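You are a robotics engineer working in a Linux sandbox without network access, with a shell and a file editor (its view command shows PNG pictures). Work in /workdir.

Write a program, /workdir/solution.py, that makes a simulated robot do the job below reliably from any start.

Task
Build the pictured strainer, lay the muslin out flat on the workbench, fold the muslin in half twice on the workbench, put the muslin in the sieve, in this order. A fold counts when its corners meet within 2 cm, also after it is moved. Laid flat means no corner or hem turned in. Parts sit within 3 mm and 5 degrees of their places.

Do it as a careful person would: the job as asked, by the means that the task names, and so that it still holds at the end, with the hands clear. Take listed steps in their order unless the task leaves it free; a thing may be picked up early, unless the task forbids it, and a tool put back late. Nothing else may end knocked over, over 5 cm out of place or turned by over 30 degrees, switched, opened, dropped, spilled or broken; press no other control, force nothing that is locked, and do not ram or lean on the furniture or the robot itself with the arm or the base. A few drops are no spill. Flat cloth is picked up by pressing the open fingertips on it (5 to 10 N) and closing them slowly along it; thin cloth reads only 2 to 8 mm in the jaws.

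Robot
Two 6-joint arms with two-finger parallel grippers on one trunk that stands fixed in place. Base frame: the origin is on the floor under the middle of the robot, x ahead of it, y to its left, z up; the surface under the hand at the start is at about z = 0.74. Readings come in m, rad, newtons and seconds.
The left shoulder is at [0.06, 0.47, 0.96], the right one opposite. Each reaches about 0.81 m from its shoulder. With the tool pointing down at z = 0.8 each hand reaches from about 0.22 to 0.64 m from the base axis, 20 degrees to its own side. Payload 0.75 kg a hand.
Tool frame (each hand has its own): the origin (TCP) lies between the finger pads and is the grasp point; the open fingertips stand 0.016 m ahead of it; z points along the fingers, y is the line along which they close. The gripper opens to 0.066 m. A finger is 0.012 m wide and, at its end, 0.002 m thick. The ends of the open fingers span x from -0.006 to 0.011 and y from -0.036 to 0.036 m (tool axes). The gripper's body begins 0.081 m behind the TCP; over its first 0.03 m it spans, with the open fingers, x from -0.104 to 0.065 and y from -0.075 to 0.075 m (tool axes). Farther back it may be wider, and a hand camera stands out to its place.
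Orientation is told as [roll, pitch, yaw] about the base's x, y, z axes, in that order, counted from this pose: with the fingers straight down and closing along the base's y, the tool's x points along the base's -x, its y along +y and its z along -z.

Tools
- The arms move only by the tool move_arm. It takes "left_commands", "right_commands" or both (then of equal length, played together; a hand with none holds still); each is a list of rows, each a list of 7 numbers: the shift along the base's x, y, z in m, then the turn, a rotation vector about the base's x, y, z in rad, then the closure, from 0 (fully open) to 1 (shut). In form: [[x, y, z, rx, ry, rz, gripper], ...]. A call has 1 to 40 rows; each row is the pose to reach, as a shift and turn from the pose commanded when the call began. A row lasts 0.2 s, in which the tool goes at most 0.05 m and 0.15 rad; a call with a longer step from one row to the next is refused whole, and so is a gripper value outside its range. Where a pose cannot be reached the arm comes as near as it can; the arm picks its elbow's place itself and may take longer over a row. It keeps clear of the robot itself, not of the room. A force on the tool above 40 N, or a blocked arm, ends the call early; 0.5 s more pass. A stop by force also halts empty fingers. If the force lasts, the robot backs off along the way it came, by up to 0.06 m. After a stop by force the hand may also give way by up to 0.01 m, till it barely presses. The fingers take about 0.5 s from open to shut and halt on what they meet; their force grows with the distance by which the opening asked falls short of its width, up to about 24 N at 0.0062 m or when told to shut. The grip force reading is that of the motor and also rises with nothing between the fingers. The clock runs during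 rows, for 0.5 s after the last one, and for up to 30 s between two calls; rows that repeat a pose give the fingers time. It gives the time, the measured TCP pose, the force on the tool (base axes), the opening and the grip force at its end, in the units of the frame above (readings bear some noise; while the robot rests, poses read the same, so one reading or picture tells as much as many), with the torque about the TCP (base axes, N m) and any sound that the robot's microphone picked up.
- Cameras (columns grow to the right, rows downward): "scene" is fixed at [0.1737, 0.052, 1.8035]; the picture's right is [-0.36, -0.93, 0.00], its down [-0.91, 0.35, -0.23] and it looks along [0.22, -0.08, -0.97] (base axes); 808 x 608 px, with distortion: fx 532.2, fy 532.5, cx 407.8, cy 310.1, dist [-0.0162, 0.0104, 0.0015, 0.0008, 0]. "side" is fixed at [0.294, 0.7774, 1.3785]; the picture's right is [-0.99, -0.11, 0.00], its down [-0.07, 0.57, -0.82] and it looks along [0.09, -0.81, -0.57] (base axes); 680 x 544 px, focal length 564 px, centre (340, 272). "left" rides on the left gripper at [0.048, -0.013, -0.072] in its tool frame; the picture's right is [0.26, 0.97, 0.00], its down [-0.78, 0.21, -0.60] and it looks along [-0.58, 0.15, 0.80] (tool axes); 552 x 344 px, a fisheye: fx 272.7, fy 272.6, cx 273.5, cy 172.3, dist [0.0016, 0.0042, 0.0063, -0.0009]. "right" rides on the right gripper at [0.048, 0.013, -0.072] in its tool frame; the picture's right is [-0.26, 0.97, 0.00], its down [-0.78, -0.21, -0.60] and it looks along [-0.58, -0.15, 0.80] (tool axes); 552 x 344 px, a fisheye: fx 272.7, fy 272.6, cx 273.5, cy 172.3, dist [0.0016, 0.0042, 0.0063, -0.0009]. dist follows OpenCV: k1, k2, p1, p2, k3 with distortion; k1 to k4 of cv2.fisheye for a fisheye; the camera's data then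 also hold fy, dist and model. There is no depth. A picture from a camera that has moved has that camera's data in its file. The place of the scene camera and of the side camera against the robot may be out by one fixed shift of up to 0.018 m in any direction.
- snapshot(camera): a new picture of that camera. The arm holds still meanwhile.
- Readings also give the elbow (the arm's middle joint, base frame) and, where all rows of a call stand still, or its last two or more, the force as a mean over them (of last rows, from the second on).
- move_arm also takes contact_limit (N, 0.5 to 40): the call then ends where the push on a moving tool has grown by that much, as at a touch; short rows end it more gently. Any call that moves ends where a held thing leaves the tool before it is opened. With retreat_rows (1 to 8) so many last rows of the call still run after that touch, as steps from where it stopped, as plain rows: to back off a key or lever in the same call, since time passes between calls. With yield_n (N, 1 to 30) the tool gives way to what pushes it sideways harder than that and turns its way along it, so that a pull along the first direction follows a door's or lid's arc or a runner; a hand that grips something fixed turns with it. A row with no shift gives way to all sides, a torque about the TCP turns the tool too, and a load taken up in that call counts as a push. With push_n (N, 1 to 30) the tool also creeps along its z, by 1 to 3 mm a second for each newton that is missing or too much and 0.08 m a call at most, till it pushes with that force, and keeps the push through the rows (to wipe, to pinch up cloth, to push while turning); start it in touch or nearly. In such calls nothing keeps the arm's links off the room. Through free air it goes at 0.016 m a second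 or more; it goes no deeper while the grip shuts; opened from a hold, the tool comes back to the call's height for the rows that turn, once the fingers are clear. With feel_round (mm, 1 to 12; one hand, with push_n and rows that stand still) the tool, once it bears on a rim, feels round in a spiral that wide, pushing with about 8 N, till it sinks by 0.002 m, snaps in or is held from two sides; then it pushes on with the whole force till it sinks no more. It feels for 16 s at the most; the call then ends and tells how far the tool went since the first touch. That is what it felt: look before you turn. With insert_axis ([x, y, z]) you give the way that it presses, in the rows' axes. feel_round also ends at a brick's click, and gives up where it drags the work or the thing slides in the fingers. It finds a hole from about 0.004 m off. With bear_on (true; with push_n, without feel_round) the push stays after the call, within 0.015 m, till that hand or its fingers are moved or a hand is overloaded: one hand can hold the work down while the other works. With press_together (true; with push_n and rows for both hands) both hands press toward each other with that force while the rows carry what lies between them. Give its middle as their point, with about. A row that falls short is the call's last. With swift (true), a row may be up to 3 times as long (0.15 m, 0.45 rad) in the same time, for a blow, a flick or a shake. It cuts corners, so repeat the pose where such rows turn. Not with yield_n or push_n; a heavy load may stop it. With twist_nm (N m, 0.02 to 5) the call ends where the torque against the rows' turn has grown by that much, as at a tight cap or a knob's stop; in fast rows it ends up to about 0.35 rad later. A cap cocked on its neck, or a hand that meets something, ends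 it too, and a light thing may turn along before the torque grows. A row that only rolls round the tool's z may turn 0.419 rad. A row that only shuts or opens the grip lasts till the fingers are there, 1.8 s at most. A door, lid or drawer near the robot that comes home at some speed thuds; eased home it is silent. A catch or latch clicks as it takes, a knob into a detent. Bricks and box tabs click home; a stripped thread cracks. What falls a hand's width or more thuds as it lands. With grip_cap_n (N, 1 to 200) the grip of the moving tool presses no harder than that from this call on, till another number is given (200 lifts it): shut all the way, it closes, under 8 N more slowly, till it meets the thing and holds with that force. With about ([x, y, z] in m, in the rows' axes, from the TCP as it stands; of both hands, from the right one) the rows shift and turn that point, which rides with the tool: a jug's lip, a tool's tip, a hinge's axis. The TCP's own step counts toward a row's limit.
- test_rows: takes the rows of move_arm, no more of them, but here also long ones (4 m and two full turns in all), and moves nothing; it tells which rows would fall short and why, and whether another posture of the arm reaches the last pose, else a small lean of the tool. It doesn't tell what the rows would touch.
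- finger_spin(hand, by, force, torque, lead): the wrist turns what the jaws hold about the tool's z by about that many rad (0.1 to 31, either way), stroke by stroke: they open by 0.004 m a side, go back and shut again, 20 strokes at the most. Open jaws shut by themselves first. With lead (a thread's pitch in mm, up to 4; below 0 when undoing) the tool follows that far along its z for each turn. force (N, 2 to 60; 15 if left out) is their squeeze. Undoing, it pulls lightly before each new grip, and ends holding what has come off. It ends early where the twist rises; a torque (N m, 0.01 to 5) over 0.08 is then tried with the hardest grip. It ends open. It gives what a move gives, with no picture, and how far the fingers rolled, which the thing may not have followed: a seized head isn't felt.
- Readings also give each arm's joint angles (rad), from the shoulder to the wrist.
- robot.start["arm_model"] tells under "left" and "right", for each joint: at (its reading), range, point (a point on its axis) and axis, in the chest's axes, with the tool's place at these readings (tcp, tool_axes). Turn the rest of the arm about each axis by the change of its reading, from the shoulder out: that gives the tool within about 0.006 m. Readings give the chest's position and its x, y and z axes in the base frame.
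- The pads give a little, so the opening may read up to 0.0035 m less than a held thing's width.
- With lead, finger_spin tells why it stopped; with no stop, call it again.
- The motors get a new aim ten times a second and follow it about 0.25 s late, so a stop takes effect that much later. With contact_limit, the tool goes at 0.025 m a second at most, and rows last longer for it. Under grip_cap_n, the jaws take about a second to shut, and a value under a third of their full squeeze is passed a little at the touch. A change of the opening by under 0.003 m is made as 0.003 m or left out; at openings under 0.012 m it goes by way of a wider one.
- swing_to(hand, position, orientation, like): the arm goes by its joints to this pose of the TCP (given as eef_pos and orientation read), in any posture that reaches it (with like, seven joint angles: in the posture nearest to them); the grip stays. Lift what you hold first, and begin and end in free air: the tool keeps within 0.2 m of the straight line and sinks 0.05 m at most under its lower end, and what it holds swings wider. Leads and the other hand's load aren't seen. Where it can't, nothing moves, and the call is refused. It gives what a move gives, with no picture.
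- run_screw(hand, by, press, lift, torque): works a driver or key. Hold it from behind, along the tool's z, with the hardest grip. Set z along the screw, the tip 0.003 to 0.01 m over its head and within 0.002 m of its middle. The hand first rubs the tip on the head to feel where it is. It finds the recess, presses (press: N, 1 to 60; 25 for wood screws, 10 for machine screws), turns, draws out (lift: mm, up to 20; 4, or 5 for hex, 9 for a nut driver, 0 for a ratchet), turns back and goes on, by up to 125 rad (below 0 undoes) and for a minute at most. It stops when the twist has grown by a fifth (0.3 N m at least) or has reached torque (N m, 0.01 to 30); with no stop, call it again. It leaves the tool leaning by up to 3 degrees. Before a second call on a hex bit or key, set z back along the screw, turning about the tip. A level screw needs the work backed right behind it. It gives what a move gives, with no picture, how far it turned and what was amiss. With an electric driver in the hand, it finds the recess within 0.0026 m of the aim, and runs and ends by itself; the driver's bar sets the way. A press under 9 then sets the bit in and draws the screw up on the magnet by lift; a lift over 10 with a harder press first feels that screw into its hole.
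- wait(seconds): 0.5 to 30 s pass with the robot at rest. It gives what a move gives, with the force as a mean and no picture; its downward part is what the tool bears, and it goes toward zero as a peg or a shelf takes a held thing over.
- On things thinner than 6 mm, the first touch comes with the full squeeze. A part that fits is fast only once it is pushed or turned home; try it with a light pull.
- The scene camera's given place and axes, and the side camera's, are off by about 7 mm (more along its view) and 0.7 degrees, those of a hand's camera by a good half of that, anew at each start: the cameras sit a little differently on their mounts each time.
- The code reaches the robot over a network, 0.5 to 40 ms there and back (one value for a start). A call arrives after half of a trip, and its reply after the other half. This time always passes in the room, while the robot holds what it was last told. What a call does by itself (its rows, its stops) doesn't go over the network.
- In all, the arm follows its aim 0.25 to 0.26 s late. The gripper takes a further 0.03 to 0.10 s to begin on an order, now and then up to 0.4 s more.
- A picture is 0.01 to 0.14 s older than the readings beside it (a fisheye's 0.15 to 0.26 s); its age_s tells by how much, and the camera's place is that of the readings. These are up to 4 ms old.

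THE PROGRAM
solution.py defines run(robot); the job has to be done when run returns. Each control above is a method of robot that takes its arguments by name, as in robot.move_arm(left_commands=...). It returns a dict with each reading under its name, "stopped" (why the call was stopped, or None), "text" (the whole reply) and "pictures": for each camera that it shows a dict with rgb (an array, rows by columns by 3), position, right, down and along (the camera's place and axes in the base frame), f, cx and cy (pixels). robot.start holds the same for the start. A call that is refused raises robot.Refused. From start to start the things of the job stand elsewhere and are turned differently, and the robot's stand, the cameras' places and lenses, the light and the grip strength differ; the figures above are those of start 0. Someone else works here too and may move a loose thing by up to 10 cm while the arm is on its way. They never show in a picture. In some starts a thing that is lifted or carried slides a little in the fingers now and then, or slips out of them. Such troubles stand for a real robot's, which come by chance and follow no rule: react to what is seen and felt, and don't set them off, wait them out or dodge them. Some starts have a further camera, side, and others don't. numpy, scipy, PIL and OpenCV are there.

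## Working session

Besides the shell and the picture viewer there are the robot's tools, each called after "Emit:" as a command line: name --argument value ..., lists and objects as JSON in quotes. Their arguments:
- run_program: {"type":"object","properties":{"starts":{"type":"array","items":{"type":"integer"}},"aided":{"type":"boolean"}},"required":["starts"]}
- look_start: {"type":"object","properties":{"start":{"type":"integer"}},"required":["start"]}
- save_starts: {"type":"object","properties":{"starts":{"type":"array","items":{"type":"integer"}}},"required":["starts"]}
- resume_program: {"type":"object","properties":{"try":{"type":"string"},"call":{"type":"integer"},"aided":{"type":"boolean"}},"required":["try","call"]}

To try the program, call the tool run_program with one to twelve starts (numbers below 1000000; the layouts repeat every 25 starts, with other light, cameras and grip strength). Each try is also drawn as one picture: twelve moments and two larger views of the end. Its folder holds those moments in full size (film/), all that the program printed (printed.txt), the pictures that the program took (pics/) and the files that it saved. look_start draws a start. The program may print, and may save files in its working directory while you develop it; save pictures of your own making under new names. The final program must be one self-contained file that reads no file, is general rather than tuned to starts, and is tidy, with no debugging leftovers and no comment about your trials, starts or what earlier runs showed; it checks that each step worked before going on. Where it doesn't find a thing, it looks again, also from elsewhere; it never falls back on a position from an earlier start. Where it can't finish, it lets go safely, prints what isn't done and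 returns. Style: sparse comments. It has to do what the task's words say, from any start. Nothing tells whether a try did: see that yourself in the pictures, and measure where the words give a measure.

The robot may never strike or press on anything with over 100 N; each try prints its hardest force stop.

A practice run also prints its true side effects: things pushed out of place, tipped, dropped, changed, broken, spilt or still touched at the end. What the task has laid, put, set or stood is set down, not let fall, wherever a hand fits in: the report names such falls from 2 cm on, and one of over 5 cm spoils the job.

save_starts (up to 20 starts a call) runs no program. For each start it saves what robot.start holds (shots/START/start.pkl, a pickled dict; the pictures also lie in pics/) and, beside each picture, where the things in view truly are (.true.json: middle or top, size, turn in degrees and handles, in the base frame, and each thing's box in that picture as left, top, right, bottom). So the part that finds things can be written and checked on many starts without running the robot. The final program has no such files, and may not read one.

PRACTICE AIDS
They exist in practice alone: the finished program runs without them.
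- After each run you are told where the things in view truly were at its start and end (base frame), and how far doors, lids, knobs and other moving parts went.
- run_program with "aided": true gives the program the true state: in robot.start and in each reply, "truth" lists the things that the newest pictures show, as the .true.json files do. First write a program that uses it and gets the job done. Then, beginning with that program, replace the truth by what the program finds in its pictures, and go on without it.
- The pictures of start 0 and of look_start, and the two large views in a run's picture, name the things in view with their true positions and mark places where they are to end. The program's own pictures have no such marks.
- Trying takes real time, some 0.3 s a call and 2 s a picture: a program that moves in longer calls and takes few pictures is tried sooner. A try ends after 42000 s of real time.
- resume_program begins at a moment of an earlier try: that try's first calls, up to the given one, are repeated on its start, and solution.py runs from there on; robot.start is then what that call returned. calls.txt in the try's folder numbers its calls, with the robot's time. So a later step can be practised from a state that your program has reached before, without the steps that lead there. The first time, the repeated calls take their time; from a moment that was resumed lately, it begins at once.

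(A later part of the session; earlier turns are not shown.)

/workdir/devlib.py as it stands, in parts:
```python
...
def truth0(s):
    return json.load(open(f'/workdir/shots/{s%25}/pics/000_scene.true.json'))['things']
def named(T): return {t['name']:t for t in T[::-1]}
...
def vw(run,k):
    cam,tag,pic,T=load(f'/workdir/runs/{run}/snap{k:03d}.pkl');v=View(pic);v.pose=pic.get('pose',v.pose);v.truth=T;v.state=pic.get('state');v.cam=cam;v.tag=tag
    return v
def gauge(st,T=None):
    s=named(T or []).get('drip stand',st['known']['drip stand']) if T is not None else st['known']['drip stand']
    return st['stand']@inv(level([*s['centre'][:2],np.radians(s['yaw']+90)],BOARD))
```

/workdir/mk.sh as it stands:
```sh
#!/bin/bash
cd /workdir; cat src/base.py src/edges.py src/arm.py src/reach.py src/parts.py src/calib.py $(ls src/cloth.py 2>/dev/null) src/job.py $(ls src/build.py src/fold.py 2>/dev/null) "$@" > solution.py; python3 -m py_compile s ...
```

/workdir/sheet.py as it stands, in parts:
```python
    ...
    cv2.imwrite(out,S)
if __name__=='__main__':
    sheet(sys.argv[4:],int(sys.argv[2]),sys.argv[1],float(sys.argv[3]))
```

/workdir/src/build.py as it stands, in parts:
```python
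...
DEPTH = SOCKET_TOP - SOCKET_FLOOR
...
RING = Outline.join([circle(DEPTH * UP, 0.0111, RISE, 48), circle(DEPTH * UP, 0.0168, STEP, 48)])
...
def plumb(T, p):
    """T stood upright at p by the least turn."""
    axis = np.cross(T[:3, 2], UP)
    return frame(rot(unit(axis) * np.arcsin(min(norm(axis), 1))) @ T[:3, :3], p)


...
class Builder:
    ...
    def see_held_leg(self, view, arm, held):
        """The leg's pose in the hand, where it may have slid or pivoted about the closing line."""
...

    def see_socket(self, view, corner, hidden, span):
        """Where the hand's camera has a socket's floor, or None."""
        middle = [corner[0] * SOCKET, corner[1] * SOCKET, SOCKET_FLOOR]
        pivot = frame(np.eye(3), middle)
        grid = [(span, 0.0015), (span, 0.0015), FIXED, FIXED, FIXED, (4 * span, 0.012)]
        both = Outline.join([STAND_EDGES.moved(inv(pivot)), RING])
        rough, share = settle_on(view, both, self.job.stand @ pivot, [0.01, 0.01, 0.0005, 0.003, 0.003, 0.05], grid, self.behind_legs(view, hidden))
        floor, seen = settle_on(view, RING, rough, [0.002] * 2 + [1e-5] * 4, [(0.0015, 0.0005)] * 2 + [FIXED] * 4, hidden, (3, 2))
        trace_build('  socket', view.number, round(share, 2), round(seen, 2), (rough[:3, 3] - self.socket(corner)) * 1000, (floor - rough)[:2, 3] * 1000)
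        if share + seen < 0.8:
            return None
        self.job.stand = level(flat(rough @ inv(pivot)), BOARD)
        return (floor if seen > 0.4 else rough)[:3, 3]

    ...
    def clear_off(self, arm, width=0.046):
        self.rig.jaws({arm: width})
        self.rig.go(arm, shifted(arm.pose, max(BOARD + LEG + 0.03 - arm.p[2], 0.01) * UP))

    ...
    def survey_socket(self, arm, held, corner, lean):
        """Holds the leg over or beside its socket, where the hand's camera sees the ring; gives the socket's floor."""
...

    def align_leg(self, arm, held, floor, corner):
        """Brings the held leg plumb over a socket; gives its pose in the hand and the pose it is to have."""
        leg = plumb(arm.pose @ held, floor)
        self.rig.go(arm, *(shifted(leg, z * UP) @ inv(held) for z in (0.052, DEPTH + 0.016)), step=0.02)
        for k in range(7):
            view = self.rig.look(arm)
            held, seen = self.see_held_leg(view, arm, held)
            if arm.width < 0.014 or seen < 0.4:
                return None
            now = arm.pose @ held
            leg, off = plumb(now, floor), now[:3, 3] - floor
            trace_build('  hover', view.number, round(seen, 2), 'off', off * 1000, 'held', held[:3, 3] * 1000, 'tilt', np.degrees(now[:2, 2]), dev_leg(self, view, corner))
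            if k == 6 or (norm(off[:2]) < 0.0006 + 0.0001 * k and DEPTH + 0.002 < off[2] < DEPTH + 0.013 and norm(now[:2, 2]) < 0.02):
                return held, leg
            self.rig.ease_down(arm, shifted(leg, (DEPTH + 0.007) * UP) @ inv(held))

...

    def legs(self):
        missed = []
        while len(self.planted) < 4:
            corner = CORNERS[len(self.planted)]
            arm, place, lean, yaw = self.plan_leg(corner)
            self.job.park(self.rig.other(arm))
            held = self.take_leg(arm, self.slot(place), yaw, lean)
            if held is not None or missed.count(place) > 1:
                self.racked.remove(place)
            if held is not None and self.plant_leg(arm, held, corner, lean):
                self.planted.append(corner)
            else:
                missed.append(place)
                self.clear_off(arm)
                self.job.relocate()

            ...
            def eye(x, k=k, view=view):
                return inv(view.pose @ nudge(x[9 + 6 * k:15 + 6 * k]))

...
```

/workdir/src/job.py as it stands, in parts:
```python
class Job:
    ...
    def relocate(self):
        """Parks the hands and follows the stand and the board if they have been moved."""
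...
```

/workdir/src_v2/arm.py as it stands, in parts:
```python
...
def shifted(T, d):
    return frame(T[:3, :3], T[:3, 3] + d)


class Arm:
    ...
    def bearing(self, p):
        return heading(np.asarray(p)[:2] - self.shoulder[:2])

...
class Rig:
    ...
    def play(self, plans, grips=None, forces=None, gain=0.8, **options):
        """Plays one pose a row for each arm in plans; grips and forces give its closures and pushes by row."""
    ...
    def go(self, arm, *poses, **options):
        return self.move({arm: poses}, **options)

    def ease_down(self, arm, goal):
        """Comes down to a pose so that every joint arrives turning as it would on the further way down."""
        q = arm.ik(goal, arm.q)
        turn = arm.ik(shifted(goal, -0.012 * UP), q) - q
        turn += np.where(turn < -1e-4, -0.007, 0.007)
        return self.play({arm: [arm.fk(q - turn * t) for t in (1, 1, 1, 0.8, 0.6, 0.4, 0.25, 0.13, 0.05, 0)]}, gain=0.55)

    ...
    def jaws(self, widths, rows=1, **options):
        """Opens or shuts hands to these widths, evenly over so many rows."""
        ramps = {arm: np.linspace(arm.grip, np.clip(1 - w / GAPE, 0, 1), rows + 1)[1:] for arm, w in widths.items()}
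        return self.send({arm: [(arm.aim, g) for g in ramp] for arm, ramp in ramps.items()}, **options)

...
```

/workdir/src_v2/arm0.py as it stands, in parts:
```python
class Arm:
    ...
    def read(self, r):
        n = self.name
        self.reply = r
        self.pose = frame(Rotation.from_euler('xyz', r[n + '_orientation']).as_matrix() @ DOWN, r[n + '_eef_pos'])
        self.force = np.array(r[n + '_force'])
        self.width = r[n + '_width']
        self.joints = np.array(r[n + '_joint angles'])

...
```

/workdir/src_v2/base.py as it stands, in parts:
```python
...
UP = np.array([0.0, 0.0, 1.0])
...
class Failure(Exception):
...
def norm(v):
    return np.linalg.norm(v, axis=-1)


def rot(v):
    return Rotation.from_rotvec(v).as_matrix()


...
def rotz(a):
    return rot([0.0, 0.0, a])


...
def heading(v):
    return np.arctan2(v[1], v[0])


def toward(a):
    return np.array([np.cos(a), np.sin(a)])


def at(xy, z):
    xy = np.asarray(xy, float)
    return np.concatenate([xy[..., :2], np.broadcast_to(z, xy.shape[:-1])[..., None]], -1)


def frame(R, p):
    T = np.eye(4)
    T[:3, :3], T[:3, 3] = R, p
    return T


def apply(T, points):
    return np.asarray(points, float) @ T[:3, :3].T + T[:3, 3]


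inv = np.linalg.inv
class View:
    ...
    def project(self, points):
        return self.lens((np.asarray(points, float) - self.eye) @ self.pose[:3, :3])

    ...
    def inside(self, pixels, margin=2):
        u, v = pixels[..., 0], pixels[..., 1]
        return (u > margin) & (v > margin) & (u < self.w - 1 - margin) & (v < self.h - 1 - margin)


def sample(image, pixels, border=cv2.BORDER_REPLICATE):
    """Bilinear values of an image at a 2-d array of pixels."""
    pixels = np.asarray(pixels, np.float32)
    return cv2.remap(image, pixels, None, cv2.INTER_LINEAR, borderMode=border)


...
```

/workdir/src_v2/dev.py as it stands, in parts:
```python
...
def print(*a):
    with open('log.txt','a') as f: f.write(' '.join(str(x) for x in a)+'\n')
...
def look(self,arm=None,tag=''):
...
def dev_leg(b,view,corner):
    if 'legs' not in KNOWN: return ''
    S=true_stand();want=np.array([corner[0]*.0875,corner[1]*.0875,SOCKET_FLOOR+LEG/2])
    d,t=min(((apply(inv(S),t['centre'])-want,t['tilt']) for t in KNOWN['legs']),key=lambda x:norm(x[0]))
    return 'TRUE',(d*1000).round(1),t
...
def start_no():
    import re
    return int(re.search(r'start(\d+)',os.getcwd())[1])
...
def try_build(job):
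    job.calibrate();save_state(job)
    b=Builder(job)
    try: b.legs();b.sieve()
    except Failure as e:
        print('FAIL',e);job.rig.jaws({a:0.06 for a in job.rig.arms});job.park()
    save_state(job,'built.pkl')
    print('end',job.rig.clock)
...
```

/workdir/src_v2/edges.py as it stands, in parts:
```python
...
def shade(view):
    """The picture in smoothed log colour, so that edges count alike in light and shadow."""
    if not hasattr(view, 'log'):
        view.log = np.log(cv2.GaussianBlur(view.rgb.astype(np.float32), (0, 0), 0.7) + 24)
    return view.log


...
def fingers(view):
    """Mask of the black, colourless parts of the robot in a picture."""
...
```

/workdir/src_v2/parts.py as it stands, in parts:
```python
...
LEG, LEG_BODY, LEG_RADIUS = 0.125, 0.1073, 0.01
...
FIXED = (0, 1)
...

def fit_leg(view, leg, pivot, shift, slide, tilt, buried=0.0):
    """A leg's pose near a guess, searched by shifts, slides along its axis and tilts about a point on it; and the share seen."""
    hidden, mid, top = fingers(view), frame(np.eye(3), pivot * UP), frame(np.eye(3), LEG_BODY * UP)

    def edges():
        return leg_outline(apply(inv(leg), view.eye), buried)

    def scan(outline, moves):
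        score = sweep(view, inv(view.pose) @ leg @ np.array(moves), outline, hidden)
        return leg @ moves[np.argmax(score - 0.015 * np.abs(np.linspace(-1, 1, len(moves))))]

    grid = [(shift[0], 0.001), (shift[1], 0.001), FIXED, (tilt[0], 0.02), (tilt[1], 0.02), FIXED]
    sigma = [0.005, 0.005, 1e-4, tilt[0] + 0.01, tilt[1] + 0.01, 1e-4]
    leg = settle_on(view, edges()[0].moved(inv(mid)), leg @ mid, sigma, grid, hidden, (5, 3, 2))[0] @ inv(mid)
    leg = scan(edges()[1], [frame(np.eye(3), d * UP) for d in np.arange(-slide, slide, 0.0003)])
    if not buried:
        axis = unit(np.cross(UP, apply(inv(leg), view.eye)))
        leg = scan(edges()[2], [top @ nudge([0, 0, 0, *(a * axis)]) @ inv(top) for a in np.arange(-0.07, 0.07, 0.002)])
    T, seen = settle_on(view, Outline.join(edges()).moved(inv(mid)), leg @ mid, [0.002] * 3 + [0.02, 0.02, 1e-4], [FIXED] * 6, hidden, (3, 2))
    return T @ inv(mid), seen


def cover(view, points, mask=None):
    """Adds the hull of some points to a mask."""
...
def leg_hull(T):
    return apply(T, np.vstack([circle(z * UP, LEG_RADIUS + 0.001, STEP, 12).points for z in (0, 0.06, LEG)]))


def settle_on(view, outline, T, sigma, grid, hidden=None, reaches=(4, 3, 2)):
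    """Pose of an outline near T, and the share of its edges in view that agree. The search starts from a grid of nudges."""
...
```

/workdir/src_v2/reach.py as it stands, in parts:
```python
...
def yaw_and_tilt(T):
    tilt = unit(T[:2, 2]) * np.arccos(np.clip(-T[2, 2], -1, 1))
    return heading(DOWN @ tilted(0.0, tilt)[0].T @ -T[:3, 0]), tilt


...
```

```bash
cd /workdir && cat > t31.py <<'E'
from devlib import *
import re,glob
def trace_build(*a): pass
exec(open('src/build.py').read())
num=lambda s:np.array([float(x) for x in re.findall(r'-?\d+\.?\d*(?:e-?\d+)?',s)])
for d in sorted(glob.glob('runs/028_*')):
    run=d.split('/')[1];rows=[];out=[]
    for l in open(d+'/build.txt'):
        if l.startswith('corner'): head=l.split()[3][0]+l.split()[4];out=[]
        if 'hover' in l:
            k=int(l.split()[1]);off=num(l.split('off')[1].split('held')[0]);held=num(l.split('held')[1].split('tilt')[0]);tilt=np.radians(num(l.split('tilt')[1].split("('")[0]));tr=num(l.split('TRUE')[1])
            last=k,off,held,tilt,tr
        if 'probe' in l:
            k,off,held,tilt,tr=last;v=vw(run,k);P=v.state[v.cam]['pose'];foot=apply(P,held/1000);floor=foot-off/1000
            leg=frame(rot([-tilt[1],tilt[0],0]),foot)
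            f2,seen=settle_on(v,RING,frame(np.eye(3),floor),[.003]*2+[1e-5]*4,[(.003,.0005)]*2+[FIXED]*4,cover(v,leg_hull(leg),fingers(v)),(3,2))
            y=yaw_and_tilt(P)[0];B=rotz(y)[:2,:2];sy=np.radians(named(truth0(int(run.split('start')[1])))['drip stand']['yaw']+90)
            t=(rotz(sy)[:2,:2]@tr[:2]-tilt*62.5)@B
            p=num(l)
            out.append(f"{'OK ' if p[2]<16.3 else 'x%.0f'%p[2]} sv{(off[:2]@B).round(1)} dir{((foot-f2[:3,3])[:2]@B*1000).round(1)}{seen:.1f} T{t.round(1)} dz{tr[2]-off[2]:.0f}")
        if 'planted' in l:
            for o in out: print(run[9:],head,re.sub(r' +',' ',o))
E
python3 t31.py
```

```text
1 r0.46 OK sv[-0.9 0.1] dir[-1.3 -0.3]0.9 T[-2. -0.4] dz-2
1 l0.64 x21 sv[-0.5 -0.6] dir[-2.8 -1.9]0.6 T[-4.7 -1.7] dz1
1 l0.64 x18 sv[ 0.2 -0.9] dir[ 0.1 -1.1]0.6 T[-3. -0.5] dz-0
1 l0.64 x22 sv[0. 0.1] dir[-2.1 -1.5]0.7 T[-2.8 -0.3] dz1
1 l0.64 x21 sv[0.5 0.2] dir[-1.1 0.1]0.8 T[-3.4 0.4] dz1
1 l0.64 x22 sv[1.2 1. ] dir[-3.7 1.9]0.5 T[-6.8 1.8] dz-0
1 l0.64 x22 sv[0.2 0.5] dir[-2.7 -2.7]0.7 T[-6.1 -2.6] dz0
1 l0.64 x21 sv[ 0.8 -0.1] dir[ 1. -0.9]0.5 T[-3.2 -1.7] dz1
1 l0.64 OK sv[-0.2 -0.1] dir[ 1.9 -0.8]0.7 T[-1.6 -0.5] dz1
1 r0.22 OK sv[0.3 0.4] dir[ 0.2 -0.2]1.0 T[0.3 0.5] dz-2
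1 l0.1 OK sv[ 2.3 -0.3] dir[ 1.1 -0.6]0.9 T[ 0.9 -1.4] dz11
10 l0.52 x20 sv[0.2 0.1] dir[-0.2 -0.8]0.8 T[-0.5 -0.2] dz-2
10 l0.52 x19 sv[-0.5 0.5] dir[-3.4 -0.3]0.9 T[-3.2 -0.5] dz-2
10 l0.52 x24 sv[ 1.1 -1.1] dir[ 2.3 -1.3]0.7 T[ 1.5 -1.2] dz-2
10 l0.52 OK sv[0.3 0.7] dir[3.2 0.3]0.7 T[1.6 0.5] dz-1
10 l0.16 OK sv[-0.1 -0.4] dir[-1.7 -0.9]0.8 T[-0.8 0.2] dz-3
10 r0.28 OK sv[0.5 0.2] dir[4.1 0.5]0.4 T[-1.8 1.1] dz-1
10 l0.1 OK sv[-0.6 -0.6] dir[-0.4 -0.6]0.9 T[-0.7 0. ] dz-1
12 r0.46 OK sv[-0.3 -0.4] dir[-2.7 -0. ]1.0 T[-3.5 0.2] dz-4
12 l0.46 OK sv[0.5 0.1] dir[-0. -0.2]0.9 T[-0.7 0.4] dz-1
12 r0.16 OK sv[0.2 0.3] dir[-0.6 0.4]0.9 T[-0. 1.5] dz-1
12 l0.1 OK sv[0.2 0.2] dir[ 0.6 -0.3]0.8 T[0.1 0.3] dz-1
3 r0.64 OK sv[-0.5 -0.4] dir[-1.2 0.2]0.9 T[-2.4 -0.2] dz-1
3 l0.52 x18 sv[-0.2 0.1] dir[-2.1 -0.5]0.9 T[-2.2 -0.3] dz-1
3 l0.52 x23 sv[-0.2 -0.6] dir[-4.3 -1.6]0.8 T[-4.5 -0.3] dz-1
3 l0.52 x19 sv[-0.1 0.8] dir[ 1.5 -0.4]0.8 T[-0.4 0.8] dz-0
3 l0.52 x17 sv[ 0.2 -0.7] dir[-2. -1.6]1.0 T[-0.8 -0.8] dz0
3 l0.52 x18 sv[-0.8 0.4] dir[-0.1 0.1]0.7 T[-2.9 0.8] dz-0
3 l0.52 OK sv[-0.1 -0.7] dir[ 0.9 -1.5]0.8 T[-3.2 -0.8] dz-0
3 r0.28 OK sv[ 0.4 -0.2] dir[-1.9 -1. ]0.9 T[-1.5 -0.4] dz-2
3 l0.1 OK sv[-0.3 0.1] dir[ 0.6 -0.1]0.9 T[-0.1 -0.6] dz-1
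4 l0.52 x22 sv[ 0.4 -0.5] dir[ 1.8 -1.4]0.9 T[ 2.3 -2.6] dz-3
4 l0.52 x17 sv[ 0.6 -0.4] dir[ 0.8 -0.3]0.9 T[ 0.9 -0.6] dz-3
4 l0.52 OK sv[0.3 0.2] dir[-3.1 -0.2]1.0 T[-2.1 -0.6] dz-3
4 l0.16 x22 sv[2.1 0.3] dir[0.6 1.5]0.9 T[1.7 2.2] dz-3
4 l0.16 x22 sv[ 1.2 -0.3] dir[-0. -1.1]0.8 T[ 0.6 -0. ] dz-4
4 l0.16 OK sv[-0.2 0.2] dir[-1.4 0.3]1.0 T[-0.2 0.9] dz-4
4 l0.1 OK sv[-0.7 0.5] dir[-0.6 2.2]0.2 T[-2.3 -0.5] dz11
4 l0.16 OK sv[-0.4 -0.4] dir[0.6 0.4]0.3 T[-4. -0.1] dz-2
6 r0.46 OK sv[0.2 0.3] dir[ 0.3 -0.2]0.8 T[-1.4 -1.2] dz-2
6 l0.46 OK sv[0.4 0.1] dir[ 1.3 -0.5]0.8 T[ 0.3 -0.3] dz1
6 r0.1 OK sv[-0.2 0.2] dir[-0.6 -0.7]1.0 T[-0.5 0.5] dz-4
6 l0.1 OK sv[0. 0.] dir[-0.6 0.5]0.9 T[-1.3 0.1] dz-1
7 r0.52 OK sv[ 0.4 -0.4] dir[ 1.8 -0.5]0.8 T[ 2.5 -1.1] dz-3
7 l0.4 x17 sv[-0.4 0.6] dir[0.2 1.1]0.9 T[0.1 1.6] dz-3
7 l0.4 x22 sv[-0.5 -0.2] dir[-0.5 0.2]0.9 T[-1.9 0.8] dz-3
7 l0.4 x21 sv[ 0.3 -0.5] dir[ 0.3 -0.3]0.9 T[0.4 0.4] dz-3
7 l0.4 OK sv[ 0.6 -0.4] dir[-0.5 -0.1]0.9 T[-1.5 0.9] dz-3
7 r0.22 OK sv[0.8 0.4] dir[-1.1 1.1]1.0 T[-0.5 1.5] dz-6
7 l0.1 OK sv[0.3 0.2] dir[-0. 0.8]0.8 T[-0.2 1.7] dz5
8 r0.46 x22 sv[0.9 0.1] dir[-2.6 0. ]1.0 T[-2. 0.] dz-2
8 r0.46 OK sv[ 0.1 -0.7] dir[ 2.5 -1.4]0.8 T[-0.1 -2. ] dz-1
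8 l0.46 OK sv[ 0.6 -0.8] dir[ 0.7 -1. ]0.9 T[-0.7 -0.2] dz-1
8 r0.34 x19 sv[-0. -0.1] dir[ 1.3 -0.9]1.0 T[-0. -1.5] dz-1
8 r0.34 x19 sv[1. 0.4] dir[ 2. -0.5]0.9 T[ 1.2 -0.1] dz-0
8 r0.34 OK sv[-0.6 -0.2] dir[-0.1 -0.7]0.9 T[-1.8 -0.2] dz-0
8 l0.1 OK sv[-0. 0.2] dir[0.5 0.3]0.8 T[ 0.6 -0.9] dz2
```

```bash
cd /workdir && cat > t32.py <<'E'
from devlib import *
import re,glob
def trace_build(*a): pass
exec(open('src/build.py').read())
num=lambda s:np.array([float(x) for x in re.findall(r'-?\d+\.?\d*(?:e-?\d+)?',s)])
def hovers(pat='runs/028_*'):
  for d in sorted(glob.glob(pat)):
    run=d.split('/')[1]
    for l in open(d+'/build.txt'):
        if l.startswith('corner'): head=l.split()[3][0]+l.split()[4];n=0
        if 'hover' in l:
            n+=1
            k=int(l.split()[1]);off=num(l.split('off')[1].split('held')[0]);held=num(l.split('held')[1].split('tilt')[0]);tilt=np.radians(num(l.split('tilt')[1].split("('")[0]));tr=num(l.split('TRUE')[1])
            yield run,head,n,k,off,held,tilt,tr
if __name__=='__main__':
  ims=[]
  for run,head,n,k,off,held,tilt,tr in hovers():
    if n!=1: continue
    v=vw(run,k);P=v.state[v.cam]['pose'];foot=apply(P,held/1000);leg=frame(rot([-tilt[1],tilt[0],0]),foot)
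    eye=apply(inv(leg),v.eye);a=heading(eye)+np.linspace(-1.2,1.2,50);z=np.arange(.125,-.01,-.0003)
    pts=np.array([[[.0096*np.cos(t),.0096*np.sin(t),h] for t in a] for h in z])
    im=sample(v.rgb,v.project(apply(leg,pts)),cv2.BORDER_CONSTANT).astype(float);im=np.clip(im*110/im[150:300].mean(),0,255).astype(np.uint8)[...,::-1].copy()
    cv2.putText(im,head,(0,12),0,.4,(0,0,255));cv2.putText(im,'%.0f'%(tr[2]-off[2]),(0,26),0,.4,(0,0,255))
    for h in (0,.065,.1073): im[int((.125-h)/.0003),:8]=(0,255,0)
    ims.append((head[1:],im))
  ims.sort(key=lambda x:x[0])
  cv2.imwrite('v/a.png',np.hstack([i for _,i in ims]))
E
python3 t32.py
```

```text
(no output)
```

View /workdir/v/a.png

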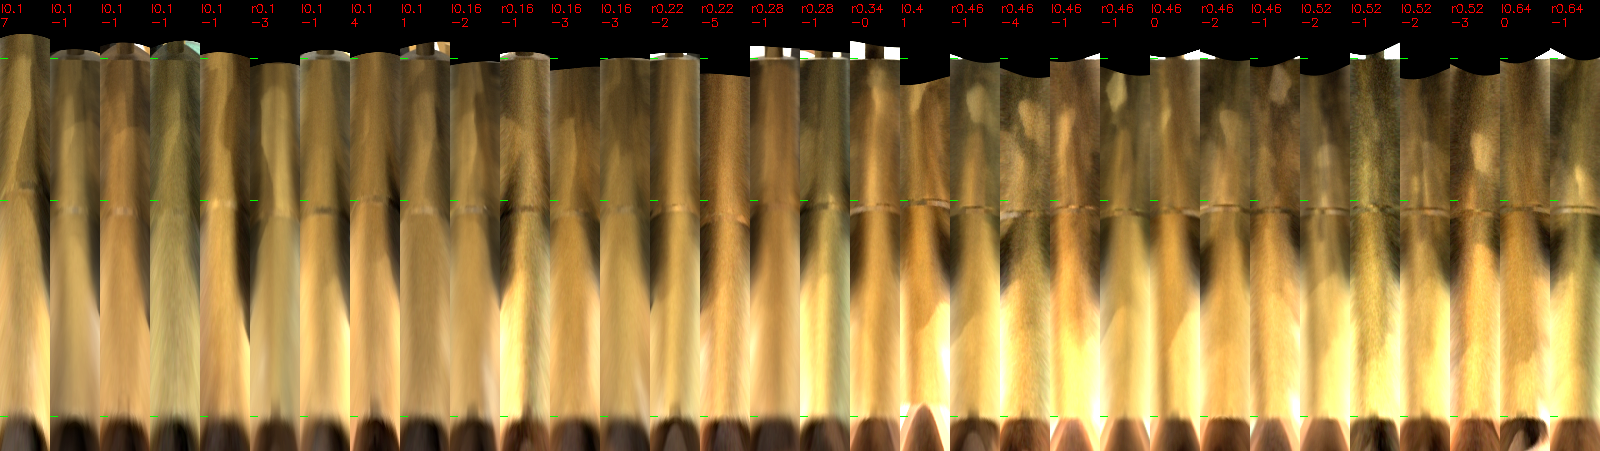

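```bash
cd /workdir && cat > t33.py <<'E'
from t32 import *
import t32,devlib
data=[]
for run,head,n,k,off,held,tilt,tr in hovers():
    if n in(1,3):
        v=vw(run,k);P=v.state[v.cam]['pose'];foot=apply(P,held/1000)
        leg=frame(rot([-tilt[1],tilt[0],0])@rotz(yaw_and_tilt(P)[0]),foot+(tr[2]-off[2]+1.2)/1000*UP)
        data.append((v,leg,head))
def prof(v,leg,z):
    eye=apply(inv(leg),v.eye);a=heading(eye)+np.linspace(-.7,.7,29)
    pts=at(np.broadcast_to(.0098*toward(a).T,(len(z),29,2)),z[:,None])
    px=v.project(apply(leg,pts));g=sample(shade(v),px).mean(-1)
    return g,v.inside(px,2).all(1)
z=np.arange(.04,.085,.0003);res=[];E=[]
for v,leg,head in data:
    g,ok=prof(v,leg,z)
    g=ndimage.gaussian_filter1d(g,2.5,axis=1)
    e=np.sqrt(ndimage.gaussian_filter1d(((ndimage.gaussian_filter1d(g,.7,axis=0)-ndimage.gaussian_filter1d(g,3,axis=0))**2).mean(1),3))
    e[:8]=e[-8:]=0
    i=np.argmax(e);far=np.abs(z-z[i])>.004
    res.append((head,round(z[i]*1000,1),round(e[i]/e[far].max(),1)))
print(sorted(res,key=lambda r:r[1]))
E
python3 t33.py | sed 's/np.float..//g; s/[()]//g' | tr -d "'"
```

```text
[l0.1, 59.8, 3.1, l0.1, 59.8, 3.2, l0.1, 59.8, 2.8, l0.1, 60.1, 1.3, l0.46, 60.1, 6.0, l0.46, 60.1, 5.8, l0.1, 60.1, 3.2, l0.1, 60.7, 2.0, l0.64, 61.0, 4.4, l0.1, 61.0, 3.8, l0.46, 61.0, 3.1, l0.64, 61.3, 5.8, l0.1, 61.3, 2.9, r0.46, 61.3, 5.7, r0.34, 61.3, 4.8, r0.1, 61.6, 2.4, r0.1, 61.6, 5.0, l0.4, 61.6, 8.2, l0.46, 61.6, 4.8, r0.34, 61.6, 7.8, l0.1, 61.9, 2.3, l0.1, 61.9, 6.5, l0.4, 61.9, 9.0, l0.1, 62.2, 2.8, l0.1, 62.2, 3.6, r0.64, 62.2, 6.1, l0.52, 62.5, 3.6, l0.52, 62.5, 3.6, l0.16, 62.5, 2.6, l0.46, 62.5, 4.7, l0.46, 62.5, 2.9, l0.52, 62.5, 2.5, l0.52, 62.5, 5.7, l0.16, 62.5, 3.5, l0.1, 62.5, 2.9, r0.22, 62.5, 3.1, r0.16, 62.8, 4.0, l0.52, 62.8, 2.4, l0.52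, 62.8, 4.4, r0.22, 62.8, 2.1, r0.46, 63.1, 7.5, l0.16, 63.1, 2.9, r0.52, 63.1, 2.3, r0.46, 63.4, 7.1, r0.22, 63.4, 4.1, r0.22, 63.4, 3.2, l0.16, 63.4, 2.4, r0.46, 63.4, 3.9, l0.1, 63.4, 2.6, r0.16, 63.7, 4.6, r0.52, 63.7, 2.3, r0.28, 64.0, 3.2, r0.28, 64.3, 2.1, l0.16, 64.3, 1.2, r0.28, 64.6, 3.5, l0.16, 64.6, 1.8, r0.46, 64.6, 6.8, r0.46, 64.6, 6.2]
```

```bash
cd /workdir && python3 - <<'E'
s=open('src/parts.py').read()
s=s.replace('''def fit_leg(view, leg, pivot''','''def node_shift(view, leg, span):
    """How far along a leg its node, which is at half its length, shows from where it is expected."""
    shifts = np.arange(-span - 0.003, span + 0.003, 0.0003)
    arc = LEG_RADIUS * toward(heading(apply(inv(leg), view.eye)) + np.linspace(-0.7, 0.7, 29)).T
    skin = at(np.broadcast_to(arc, (len(shifts), *arc.shape)), LEG / 2 + shifts[:, None])
    grey = sample(shade(view), view.project(apply(leg, skin))).mean(-1)
    detail = ndimage.gaussian_filter(grey, (0.7, 2.5)) - ndimage.gaussian_filter(grey, (3, 2.5))
    return shifts[10 + np.argmax(ndimage.gaussian_filter1d(np.mean(detail ** 2, 1), 3)[10:-10])]


def fit_leg(view, leg, pivot''')
s=s.replace('''    leg = scan(edges()[1], [frame(np.eye(3), d * UP) for d in np.arange(-slide, slide, 0.0003)])
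''','''    if apply(inv(leg), view.eye)[2] > LEG + 0.04:
        leg = scan(edges()[1], [frame(np.eye(3), d * UP) for d in np.arange(-slide, slide, 0.0003)])
    else:
        leg = leg @ frame(np.eye(3), node_shift(view, leg, slide) * UP)
''')
open('src/parts.py','w').write(s)
s=open('src/build.py').read()
a=s.index("    def align_leg");b=s.index("    def legs(self)")
s=s[:a]+'''    def align_leg(self, arm, held, floor, aside, corner):
        """Brings the held leg plumb over a socket, with an offset; gives its pose in the hand and the pose it is to have."""
        leg = plumb(arm.pose @ held, floor)
        self.rig.go(arm, *(shifted(leg, z * UP) @ inv(held) for z in (0.052, DEPTH + 0.016)), step=0.02)
        for k in range(7):
            view = self.rig.look(arm)
            held, seen = self.see_held_leg(view, arm, held)
            if arm.width < 0.014 or seen < 0.4:
                return None
            now = arm.pose @ held
            ring, sure = self.see_ring(view, floor, cover(view, leg_hull(now), fingers(view)), 0.005)
            floor = ring if sure > 0.45 else floor
            leg, off = plumb(now, floor + aside), now[:3, 3] - floor - aside
            trace_build('  hover', view.number, round(seen, 2), round(sure, 2), 'off', off * 1000, 'held', held[:3, 3] * 1000, 'tilt', np.degrees(now[:2, 2]), dev_leg(self, view, corner))
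            if k == 6 or (norm(off[:2]) < 0.0006 + 0.0001 * k and DEPTH + 0.002 < off[2] < DEPTH + 0.013 and norm(now[:2, 2]) < 0.02):
                return held, leg
            self.rig.ease_down(arm, shifted(leg, (DEPTH + 0.007) * UP) @ inv(held))

    def sink_leg(self, arm, held, leg):
        """Lowers the held leg into its socket, feeling round if it bears on the rim; tells whether it went in."""
        def pose(z, xy=(0.0, 0.0)):
            return shifted(leg, rotz(arm.bearing(arm.p)) @ [*xy, z]) @ inv(held)

        def height():
            return (arm.pose @ held - leg)[2, 3]

        self.rig.go(arm, pose(DEPTH - 0.011), step=0.004, gain=0)
        trace_build('  probe', (arm.pose @ held - leg)[:3, 3] * 1000)
        if height() > DEPTH - 0.007:
            spiral = [toward(0.9 * k) * [-0.004, 0.002] * min(0.4 + k / 12, 1) for k in range(15)] + [(0.0, 0.0)]
            self.rig.play({arm: [pose(height() - 0.003, xy) for xy in spiral]}, forces={arm: [-2.0 * UP] * len(spiral)})
            trace_build('  felt', (arm.pose @ held - leg)[:3, 3] * 1000)
            self.rig.go(arm, pose(DEPTH - 0.014), step=0.004, gain=0)
            trace_build('  again', (arm.pose @ held - leg)[:3, 3] * 1000)
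        if height() < DEPTH - 0.006:
            self.rig.go(arm, pose(-0.001), step=0.005, gain=0)
            trace_build('  down', (arm.pose @ held - leg)[:3, 3] * 1000)
            held = self.see_held_leg(self.rig.look(arm), arm, held)[0]
        return height() < 0.011

    def plant_leg(self, arm, held, corner, lean):
        rig = self.rig
        for aside in (DEV_ASIDE[len(self.planted)], 0.0, 0.0015, -0.0015, 0.0, 0.003, -0.003) * 2:
            floor = self.survey_socket(arm, held, corner, lean)
            if floor is None and arm.width > 0.014:
                self.job.relocate()
            aligned = floor is not None and self.align_leg(arm, held, floor, aside * at(toward(arm.bearing(floor)), 0.0), corner)
            if arm.width < 0.014:
                return False
            if aligned:
                held, leg = aligned
                if self.sink_leg(arm, held, leg):
                    break
                rig.go(arm, shifted(arm.pose, 0.02 * UP), step=0.01)
        else:
            raise Failure('a leg does not go into its socket')
        rig.jaws({arm: 0.026}, 2)
        self.clear_off(arm)
        view = rig.look(arm)
        T, seen = fit_leg(view, leg, 0.0, (0.004, 0.004), 0.025, (0.06, 0.06), DEPTH)
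        trace_build('  planted', round(seen, 2), (T[:3, 3] - leg[:3, 3]) * 1000, np.degrees(T[:2, 2]), dev_leg(self, view, corner))
        return seen > 0.6 and abs(T[2, 3] - leg[2, 3]) < 0.015

'''+s[b:]
s=s.replace('''    def see_socket(self''','''    def see_ring(self, view, floor, hidden, span):
        ring, seen = settle_on(view, RING, frame(np.eye(3), floor), [0.003] * 2 + [1e-5] * 4, [(span, 0.0005)] * 2 + [FIXED] * 4, hidden, (3, 2))
        return ring[:3, 3], seen

    def see_socket(self''')
s=s.replace('''floor, seen = settle_on(view, RING, rough, [0.002] * 2 + [1e-5] * 4, [(0.0015, 0.0005)] * 2 + [FIXED] * 4, hidden, (3, 2))''','''floor, seen = self.see_ring(view, rough[:3, 3], hidden, 0.0015)''')
s=s.replace(", (floor - rough)[:2, 3] * 1000)",")").replace("return (floor if seen > 0.4 else rough)[:3, 3]","return floor if seen > 0.4 else rough[:3, 3]")
open('src/build.py','w').write(s)
E
cat >> src/dev.py <<'E'
DEV_ASIDE=[0,0,0,0]
E
cat > src/exp17.py <<'E'

def run(robot):
    DEV_ASIDE[:]=np.array([[0,0,0,0],[.002,-.002,.002,-.002],[-.002,.002,-.002,.002]])[{1:0,3:0,9:0,13:1,15:2,17:1,18:2,19:1,4:2}.get(start_no(),0)]
    job=Job(robot)
    try_build(job)
E
cat > bl.sh <<'E'
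#!/bin/bash
for d in /workdir/runs/$1_*; do echo -n "${d##*start}:"; sed 's/[][]/ /g' $d/build.txt | awk '/^corner/{printf " |%s%s ",substr($4,1,1),$5} /hover/{printf "h"} /probe/{printf "P%.0f",$4} /felt/{printf "f%.0f",$4} /again/{printf "a%.0f",$4} /down/{printf "d%.0f",$4} /planted/{printf " ok%.1f",$2} /^sieve/{printf " |S"} /^relocate/{printf " R"} /watch/{printf "w"} / end/{s=$0;gsub(/array|TRUE|[(),\047]/,"",s);gsub(/ +/," ",s);printf "\n   %s",s}'; echo; grep -h "FAIL\|STOP" $d/log.txt | head -3; done
E
./mk.sh src/dev.py src/exp17.py
```

```text
(no output)
```

Emit:
run_program --starts '[1,3,9,13,15,17,18,4]' --aided true

```text
start 1: the program ran to its end; ended at 302 s after 268 calls; force stops 0; side effects: none; picture: runs/029_start1/film.png
truly, at the start (base frame, m): bamboo leg middle [0.395, 0.148, 0.81], turned 85.0 degrees; bamboo leg middle [0.391, 0.088, 0.81], turned 85.0 degrees; bamboo leg middle [0.386, 0.028, 0.81], turned 85.0 degrees; bamboo leg middle [0.381, -0.032, 0.81], turned 85.0 degrees; sieve middle [0.58, 0.251, 0.772], turned -92.0 degrees; muslin middle [0.426, -0.311, 0.761], its own corners [[0.517, -0.313, 0.748], [0.454, -0.26, 0.741], [0.347, -0.268, 0.742], [0.426, -0.421, 0.747]], 22% lying open; workbench top [0.63, -0.288, 0.74], turned 85.0 degrees; sieve top [0.58, 0.251, 0.772], turned 88.0 degrees; parts board middle [0.518, 0.108, 0.75], turned -95.0 degrees; drip stand middle [0.543, -0.015, 0.771], turned -95.0 degrees
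truly, at the end (base frame, m): bamboo leg middle [0.635, 0.071, 0.816], turned 138.0 degrees; bamboo leg middle [0.459, 0.084, 0.816], turned 93.0 degrees; bamboo leg middle [0.446, -0.092, 0.816], turned 71.0 degrees; bamboo leg middle [0.622, -0.104, 0.816], turned 64.0 degrees; sieve middle [0.54, -0.011, 0.883], turned -94.0 degrees; muslin middle [0.426, -0.311, 0.761], its own corners [[0.517, -0.313, 0.748], [0.454, -0.26, 0.741], [0.347, -0.268, 0.742], [0.426, -0.421, 0.747]], 22% lying open; workbench top [0.63, -0.288, 0.74], turned 85.0 degrees; sieve top [0.54, -0.011, 0.883], turned 86.0 degrees; basket middle [0.382, -0.639, 0.765], turned -95.0 degrees

start 3: the program ran to its end; ended at 238 s after 200 calls; force stops 0; side effects: none; picture: runs/029_start3/film.png
truly, at the start (base frame, m): bamboo leg middle [0.389, 0.159, 0.81], turned 90.0 degrees; bamboo leg middle [0.389, 0.099, 0.81], turned 90.0 degrees; bamboo leg middle [0.39, 0.039, 0.81], turned 90.0 degrees; bamboo leg middle [0.39, -0.021, 0.81], turned 90.0 degrees; sieve middle [0.617, 0.281, 0.772], turned -86.0 degrees; muslin middle [0.439, -0.291, 0.76], its own corners [[0.523, -0.286, 0.746], [0.464, -0.236, 0.741], [0.362, -0.235, 0.741], [0.435, -0.39, 0.741]], 22% lying open; workbench top [0.66, -0.255, 0.74], turned 90.0 degrees; sieve top [0.617, 0.281, 0.772], turned 94.0 degrees; parts board middle [0.514, 0.13, 0.75], turned -90.0 degrees; drip stand middle [0.55, 0.01, 0.771], turned -90.0 degrees; basket middle [0.442, -0.626, 0.765], turned -90.0 degrees
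truly, at the end (base frame, m): bamboo leg middle [0.633, 0.099, 0.816], turned 149.0 degrees; bamboo leg middle [0.457, 0.098, 0.816], turned 95.0 degrees; bamboo leg middle [0.458, -0.078, 0.816], turned 78.0 degrees; bamboo leg middle [0.635, -0.077, 0.816], turned 105.0 degrees; sieve middle [0.546, 0.01, 0.883], turned -89.0 degrees; muslin middle [0.439, -0.291, 0.76], its own corners [[0.523, -0.286, 0.746], [0.464, -0.236, 0.741], [0.362, -0.235, 0.741], [0.435, -0.39, 0.741]], 22% lying open; workbench top [0.66, -0.255, 0.74], turned 90.0 degrees; sieve top [0.546, 0.01, 0.883], turned 91.0 degrees; basket middle [0.442, -0.626, 0.765], turned -90.0 degrees; folded yellow t-shirt middle [0.521, 0.581, 0.769], turned -89.0 degrees

start 9: the program ran to its end; ended at 233 s after 191 calls; force stops 0; side effects: none; picture: runs/029_start9/film.png
truly, at the start (base frame, m): bamboo leg middle [0.329, 0.134, 0.81], turned 85.0 degrees; bamboo leg middle [0.324, 0.074, 0.81], turned 85.0 degrees; bamboo leg middle [0.318, 0.014, 0.81], turned 85.0 degrees; bamboo leg middle [0.313, -0.046, 0.81], turned 85.0 degrees; sieve middle [0.579, 0.204, 0.772], turned -97.0 degrees; muslin middle [0.324, -0.351, 0.758], its own corners [[0.412, -0.332, 0.745], [0.351, -0.282, 0.741], [0.24, -0.344, 0.743], [0.33, -0.441, 0.74]], 21% lying open; workbench top [0.559, -0.304, 0.74], turned 85.0 degrees; sieve top [0.579, 0.204, 0.772], turned 83.0 degrees; parts board middle [0.451, 0.092, 0.75], turned -95.0 degrees; drip stand middle [0.475, -0.03, 0.771], turned -95.0 degrees; basket middle [0.307, -0.653, 0.765], turned -95.0 degrees; steel platter middle [0.481, -0.669, 0.752], turned -95.0 degrees
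truly, at the end (base frame, m): bamboo leg middle [0.57, 0.047, 0.816], turned 146.0 degrees; bamboo leg middle [0.394, 0.065, 0.816], turned 92.0 degrees; bamboo leg middle [0.377, -0.11, 0.816], turned 71.0 degrees; bamboo leg middle [0.552, -0.128, 0.816], turned 61.0 degrees; sieve middle [0.472, -0.032, 0.883], turned -96.0 degrees; muslin middle [0.324, -0.351, 0.758], its own corners [[0.412, -0.332, 0.745], [0.351, -0.282, 0.741], [0.24, -0.344, 0.743], [0.33, -0.441, 0.74]], 21% lying open; workbench top [0.559, -0.304, 0.74], turned 85.0 degrees; sieve top [0.472, -0.032, 0.883], turned 84.0 degrees; basket middle [0.307, -0.653, 0.765], turned -95.0 degrees; folded yellow t-shirt middle [0.501, 0.541, 0.769], turned -94.0 degrees; steel platter middle [0.481, -0.669, 0.752], turned -95.0 degrees; folded yellow t-shirt middle [0.519, 0.544, 0.749], turned -97.0 degrees

start 13: the program ran to its end; ended at 189 s after 155 calls; force stops 5, the hardest at 49 N; side effects: strain leg2 on the floor; strain leg3 on the floor; picture: runs/029_start13/film.png
truly, at the start (base frame, m): bamboo leg middle [0.297, 0.266, 0.81], turned 96.0 degrees; bamboo leg middle [0.303, 0.206, 0.81], turned 96.0 degrees; bamboo leg middle [0.31, 0.147, 0.81], turned 96.0 degrees; bamboo leg middle [0.317, 0.087, 0.81], turned 96.0 degrees; sieve middle [0.535, 0.38, 0.772], turned 8.0 degrees; muslin middle [0.517, -0.193, 0.76], its own corners [[0.613, -0.18, 0.748], [0.549, -0.131, 0.741], [0.449, -0.156, 0.741], [0.525, -0.291, 0.741]], 21% lying open; workbench top [0.611, -0.116, 0.74], turned 96.0 degrees; sieve top [0.535, 0.38, 0.772], turned -172.0 degrees; drip stand middle [0.472, 0.135, 0.771], turned -84.0 degrees; parts board middle [0.424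, 0.25, 0.75], turned -84.0 degrees
truly, at the end (base frame, m): bamboo leg middle [0.417, -0.035, 0.825], turned 98.0 degrees; bamboo leg middle [0.541, 0.09, 0.818], turned 53.0 degrees; bamboo leg middle [-1.574, 1.154, 0.01], turned -31.0 degrees; bamboo leg middle [-0.02, 0.54, 0.01], turned 53.0 degrees; sieve middle [0.543, 0.414, 0.772], turned 15.0 degrees; muslin middle [0.517, -0.193, 0.76], its own corners [[0.613, -0.18, 0.748], [0.549, -0.131, 0.741], [0.449, -0.156, 0.741], [0.525, -0.291, 0.741]], 21% lying open; workbench top [0.611, -0.116, 0.74], turned 96.0 degrees; sieve top [0.543, 0.414, 0.772], turned -165.0 degrees; folded yellow t-shirt middle [0.382, 0.699, 0.769], turned -82.0 degrees; basket middle [0.435, -0.508, 0.765], turned -84.0 degrees; folded yellow t-shirt middle [0.398, 0.706, 0.749], turned -85.0 degrees

start 15: the program ran to its end; ended at 250 s after 221 calls; force stops 0; side effects: none; picture: runs/029_start15/film.png
truly, at the start (base frame, m): bamboo leg middle [0.337, 0.137, 0.81], turned 93.0 degrees; bamboo leg middle [0.34, 0.077, 0.81], turned 93.0 degrees; bamboo leg middle [0.343, 0.018, 0.81], turned 93.0 degrees; bamboo leg middle [0.345, -0.042, 0.81], turned 93.0 degrees; sieve middle [0.522, 0.253, 0.772], turned 98.0 degrees; muslin middle [0.522, -0.311, 0.764], its own corners [[0.613, -0.333, 0.741], [0.562, -0.274, 0.741], [0.469, -0.23, 0.785], [0.526, -0.384, 0.741]], 23% lying open; workbench top [0.624, -0.265, 0.74], turned 93.0 degrees; sieve top [0.522, 0.253, 0.772], turned -82.0 degrees; parts board middle [0.463, 0.113, 0.75], turned -87.0 degrees; drip stand middle [0.504, -0.005, 0.771], turned -87.0 degrees; basket middle [0.422, -0.645, 0.765], turned -87.0 degrees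; leaflet middle [0.766, 0.065, 0.873], turned -88.0 degrees; steel platter middle [0.597, -0.637, 0.752], turned -87.0 degrees
truly, at the end (base frame, m): bamboo leg middle [0.586, 0.082, 0.816], turned 150.0 degrees; bamboo leg middle [0.41, 0.075, 0.816], turned 99.0 degrees; bamboo leg middle [0.417, -0.101, 0.816], turned 90.0 degrees; bamboo leg middle [0.593, -0.094, 0.816], turned 70.0 degrees; sieve middle [0.501, -0.01, 0.883], turned 92.0 degrees; muslin middle [0.522, -0.311, 0.764], its own corners [[0.613, -0.333, 0.741], [0.562, -0.274, 0.741], [0.469, -0.23, 0.785], [0.526, -0.384, 0.741]], 23% lying open; workbench top [0.624, -0.265, 0.74], turned 93.0 degrees; sieve top [0.501, -0.01, 0.883], turned 92.0 degrees; folded yellow t-shirt middle [0.452, 0.564, 0.769], turned -86.0 degrees; basket middle [0.422, -0.645, 0.765], turned -87.0 degrees; folded yellow t-shirt middle [0.469, 0.57, 0.749], turned -89.0 degrees

start 17: the program ran to its end; ended at 240 s after 209 calls; force stops 0; side effects: none; picture: runs/029_start17/film.png
truly, at the start (base frame, m): bamboo leg middle [0.315, 0.262, 0.81], turned 96.0 degrees; bamboo leg middle [0.322, 0.202, 0.81], turned 96.0 degrees; bamboo leg middle [0.328, 0.142, 0.81], turned 96.0 degrees; bamboo leg middle [0.335, 0.083, 0.81], turned 96.0 degrees; sieve middle [0.464, 0.369, 0.772], turned -84.0 degrees; muslin middle [0.534, -0.186, 0.759], its own corners [[0.625, -0.159, 0.745], [0.562, -0.109, 0.741], [0.444, -0.139, 0.742], [0.547, -0.252, 0.741]], 24% lying open; workbench top [0.629, -0.121, 0.74], turned 96.0 degrees; sieve top [0.464, 0.369, 0.772], turned 96.0 degrees; drip stand middle [0.491, 0.13, 0.771], turned -84.0 degrees; parts board middle [0.443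, 0.246, 0.75], turned -84.0 degrees
truly, at the end (base frame, m): bamboo leg middle [0.588, 0.053, 0.816], turned 155.0 degrees; bamboo leg middle [0.566, 0.227, 0.816], turned 105.0 degrees; bamboo leg middle [0.414, 0.031, 0.816], turned 60.0 degrees; bamboo leg middle [0.391, 0.205, 0.816], turned 121.0 degrees; sieve middle [0.489, 0.128, 0.883], turned -83.0 degrees; muslin middle [0.534, -0.186, 0.759], its own corners [[0.625, -0.159, 0.745], [0.562, -0.109, 0.741], [0.444, -0.139, 0.742], [0.547, -0.252, 0.741]], 24% lying open; workbench top [0.629, -0.121, 0.74], turned 96.0 degrees; sieve top [0.489, 0.128, 0.883], turned 97.0 degrees; folded yellow t-shirt middle [0.4, 0.695, 0.769], turned -82.0 degrees; basket middle [0.453, -0.513, 0.765], turned -84.0 degrees; folded yellow t-shirt middle [0.417, 0.702, 0.749], turned -85.0 degrees

start 18: the program ran to its end; ended at 253 s after 217 calls; force stops 2, the hardest at 51 N; side effects: none; picture: runs/029_start18/film.png
truly, at the start (base frame, m): bamboo leg middle [0.305, 0.212, 0.81], turned 92.0 degrees; bamboo leg middle [0.308, 0.152, 0.81], turned 92.0 degrees; bamboo leg middle [0.311, 0.092, 0.81], turned 92.0 degrees; bamboo leg middle [0.313, 0.032, 0.81], turned 92.0 degrees; sieve middle [0.461, 0.309, 0.772], turned -88.0 degrees; muslin middle [0.503, -0.208, 0.759], its own corners [[0.592, -0.267, 0.741], [0.567, -0.175, 0.741], [0.454, -0.118, 0.742], [0.482, -0.303, 0.741]], 27% lying open; workbench top [0.592, -0.191, 0.74], turned 92.0 degrees; sieve top [0.461, 0.309, 0.772], turned 92.0 degrees; parts board middle [0.432, 0.188, 0.75], turned -88.0 degrees; drip stand middle [0.472, 0.069, 0.771], turned -88.0 degrees; basket middle [0.389, -0.57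, 0.765], turned -88.0 degrees
truly, at the end (base frame, m): bamboo leg middle [0.553, 0.161, 0.816], turned 104.0 degrees; bamboo leg middle [0.381, -0.02, 0.816], turned 86.0 degrees; bamboo leg middle [0.377, 0.156, 0.816], turned 106.0 degrees; bamboo leg middle [0.557, -0.015, 0.816], turned 69.0 degrees; sieve middle [0.466, 0.07, 0.883], turned -89.0 degrees; muslin middle [0.503, -0.208, 0.759], its own corners [[0.592, -0.267, 0.741], [0.567, -0.175, 0.741], [0.454, -0.118, 0.742], [0.482, -0.303, 0.741]], 27% lying open; workbench top [0.592, -0.191, 0.74], turned 92.0 degrees; sieve top [0.466, 0.07, 0.883], turned 91.0 degrees; basket middle [0.389, -0.57, 0.765], turned -88.0 degrees; folded yellow t-shirt middle [0.421, 0.639, 0.769], turned -86.0 degrees; folded yellow t-shirt middle [0.437, 0.644, 0.749], turned -89.0 degrees

start 4: the program ran to its end; ended at 203 s after 152 calls; force stops 0; side effects: strain leg1 on the floor; picture: runs/029_start4/film.png
truly, at the start (base frame, m): bamboo leg middle [0.324, 0.265, 0.81], turned 93.0 degrees; bamboo leg middle [0.327, 0.205, 0.81], turned 93.0 degrees; bamboo leg middle [0.33, 0.145, 0.81], turned 93.0 degrees; bamboo leg middle [0.333, 0.086, 0.81], turned 93.0 degrees; sieve middle [0.48, 0.363, 0.772], turned -87.0 degrees; muslin middle [0.525, -0.177, 0.761], its own corners [[0.617, -0.199, 0.753], [0.577, -0.119, 0.74], [0.462, -0.1, 0.741], [0.528, -0.247, 0.741]], 23% lying open; workbench top [0.613, -0.136, 0.74], turned 93.0 degrees; sieve top [0.48, 0.363, 0.772], turned 93.0 degrees; drip stand middle [0.491, 0.123, 0.771], turned -87.0 degrees; parts board middle [0.451, 0.241, 0.75], turned -87.0 degrees; leaflet middle [0.779, 0.214, 0.873], turned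 -76.0 degrees
truly, at the end (base frame, m): bamboo leg middle [0.541, 0.274, 0.865], turned 174.0 degrees; bamboo leg middle [0.227, 0.553, 0.194], turned 164.0 degrees; bamboo leg middle [0.329, 0.146, 0.81], turned 93.0 degrees; bamboo leg middle [0.332, 0.087, 0.81], turned 93.0 degrees; sieve middle [0.48, 0.368, 0.772], turned -85.0 degrees; muslin middle [0.525, -0.177, 0.761], its own corners [[0.617, -0.199, 0.753], [0.577, -0.119, 0.74], [0.462, -0.1, 0.741], [0.528, -0.247, 0.741]], 23% lying open; workbench top [0.613, -0.136, 0.74], turned 93.0 degrees; sieve top [0.48, 0.368, 0.772], turned 95.0 degrees; basket middle [0.412, -0.516, 0.765], turned -87.0 degrees; folded yellow t-shirt middle [0.437, 0.692, 0.769], turned -86.0 degrees; drip stand middle [0.421, 0.305, 0.819], turned -59.0 degrees; folded yellow t-shirt middle [0.454, 0.698, 0.749], turned -89.0 degrees
```

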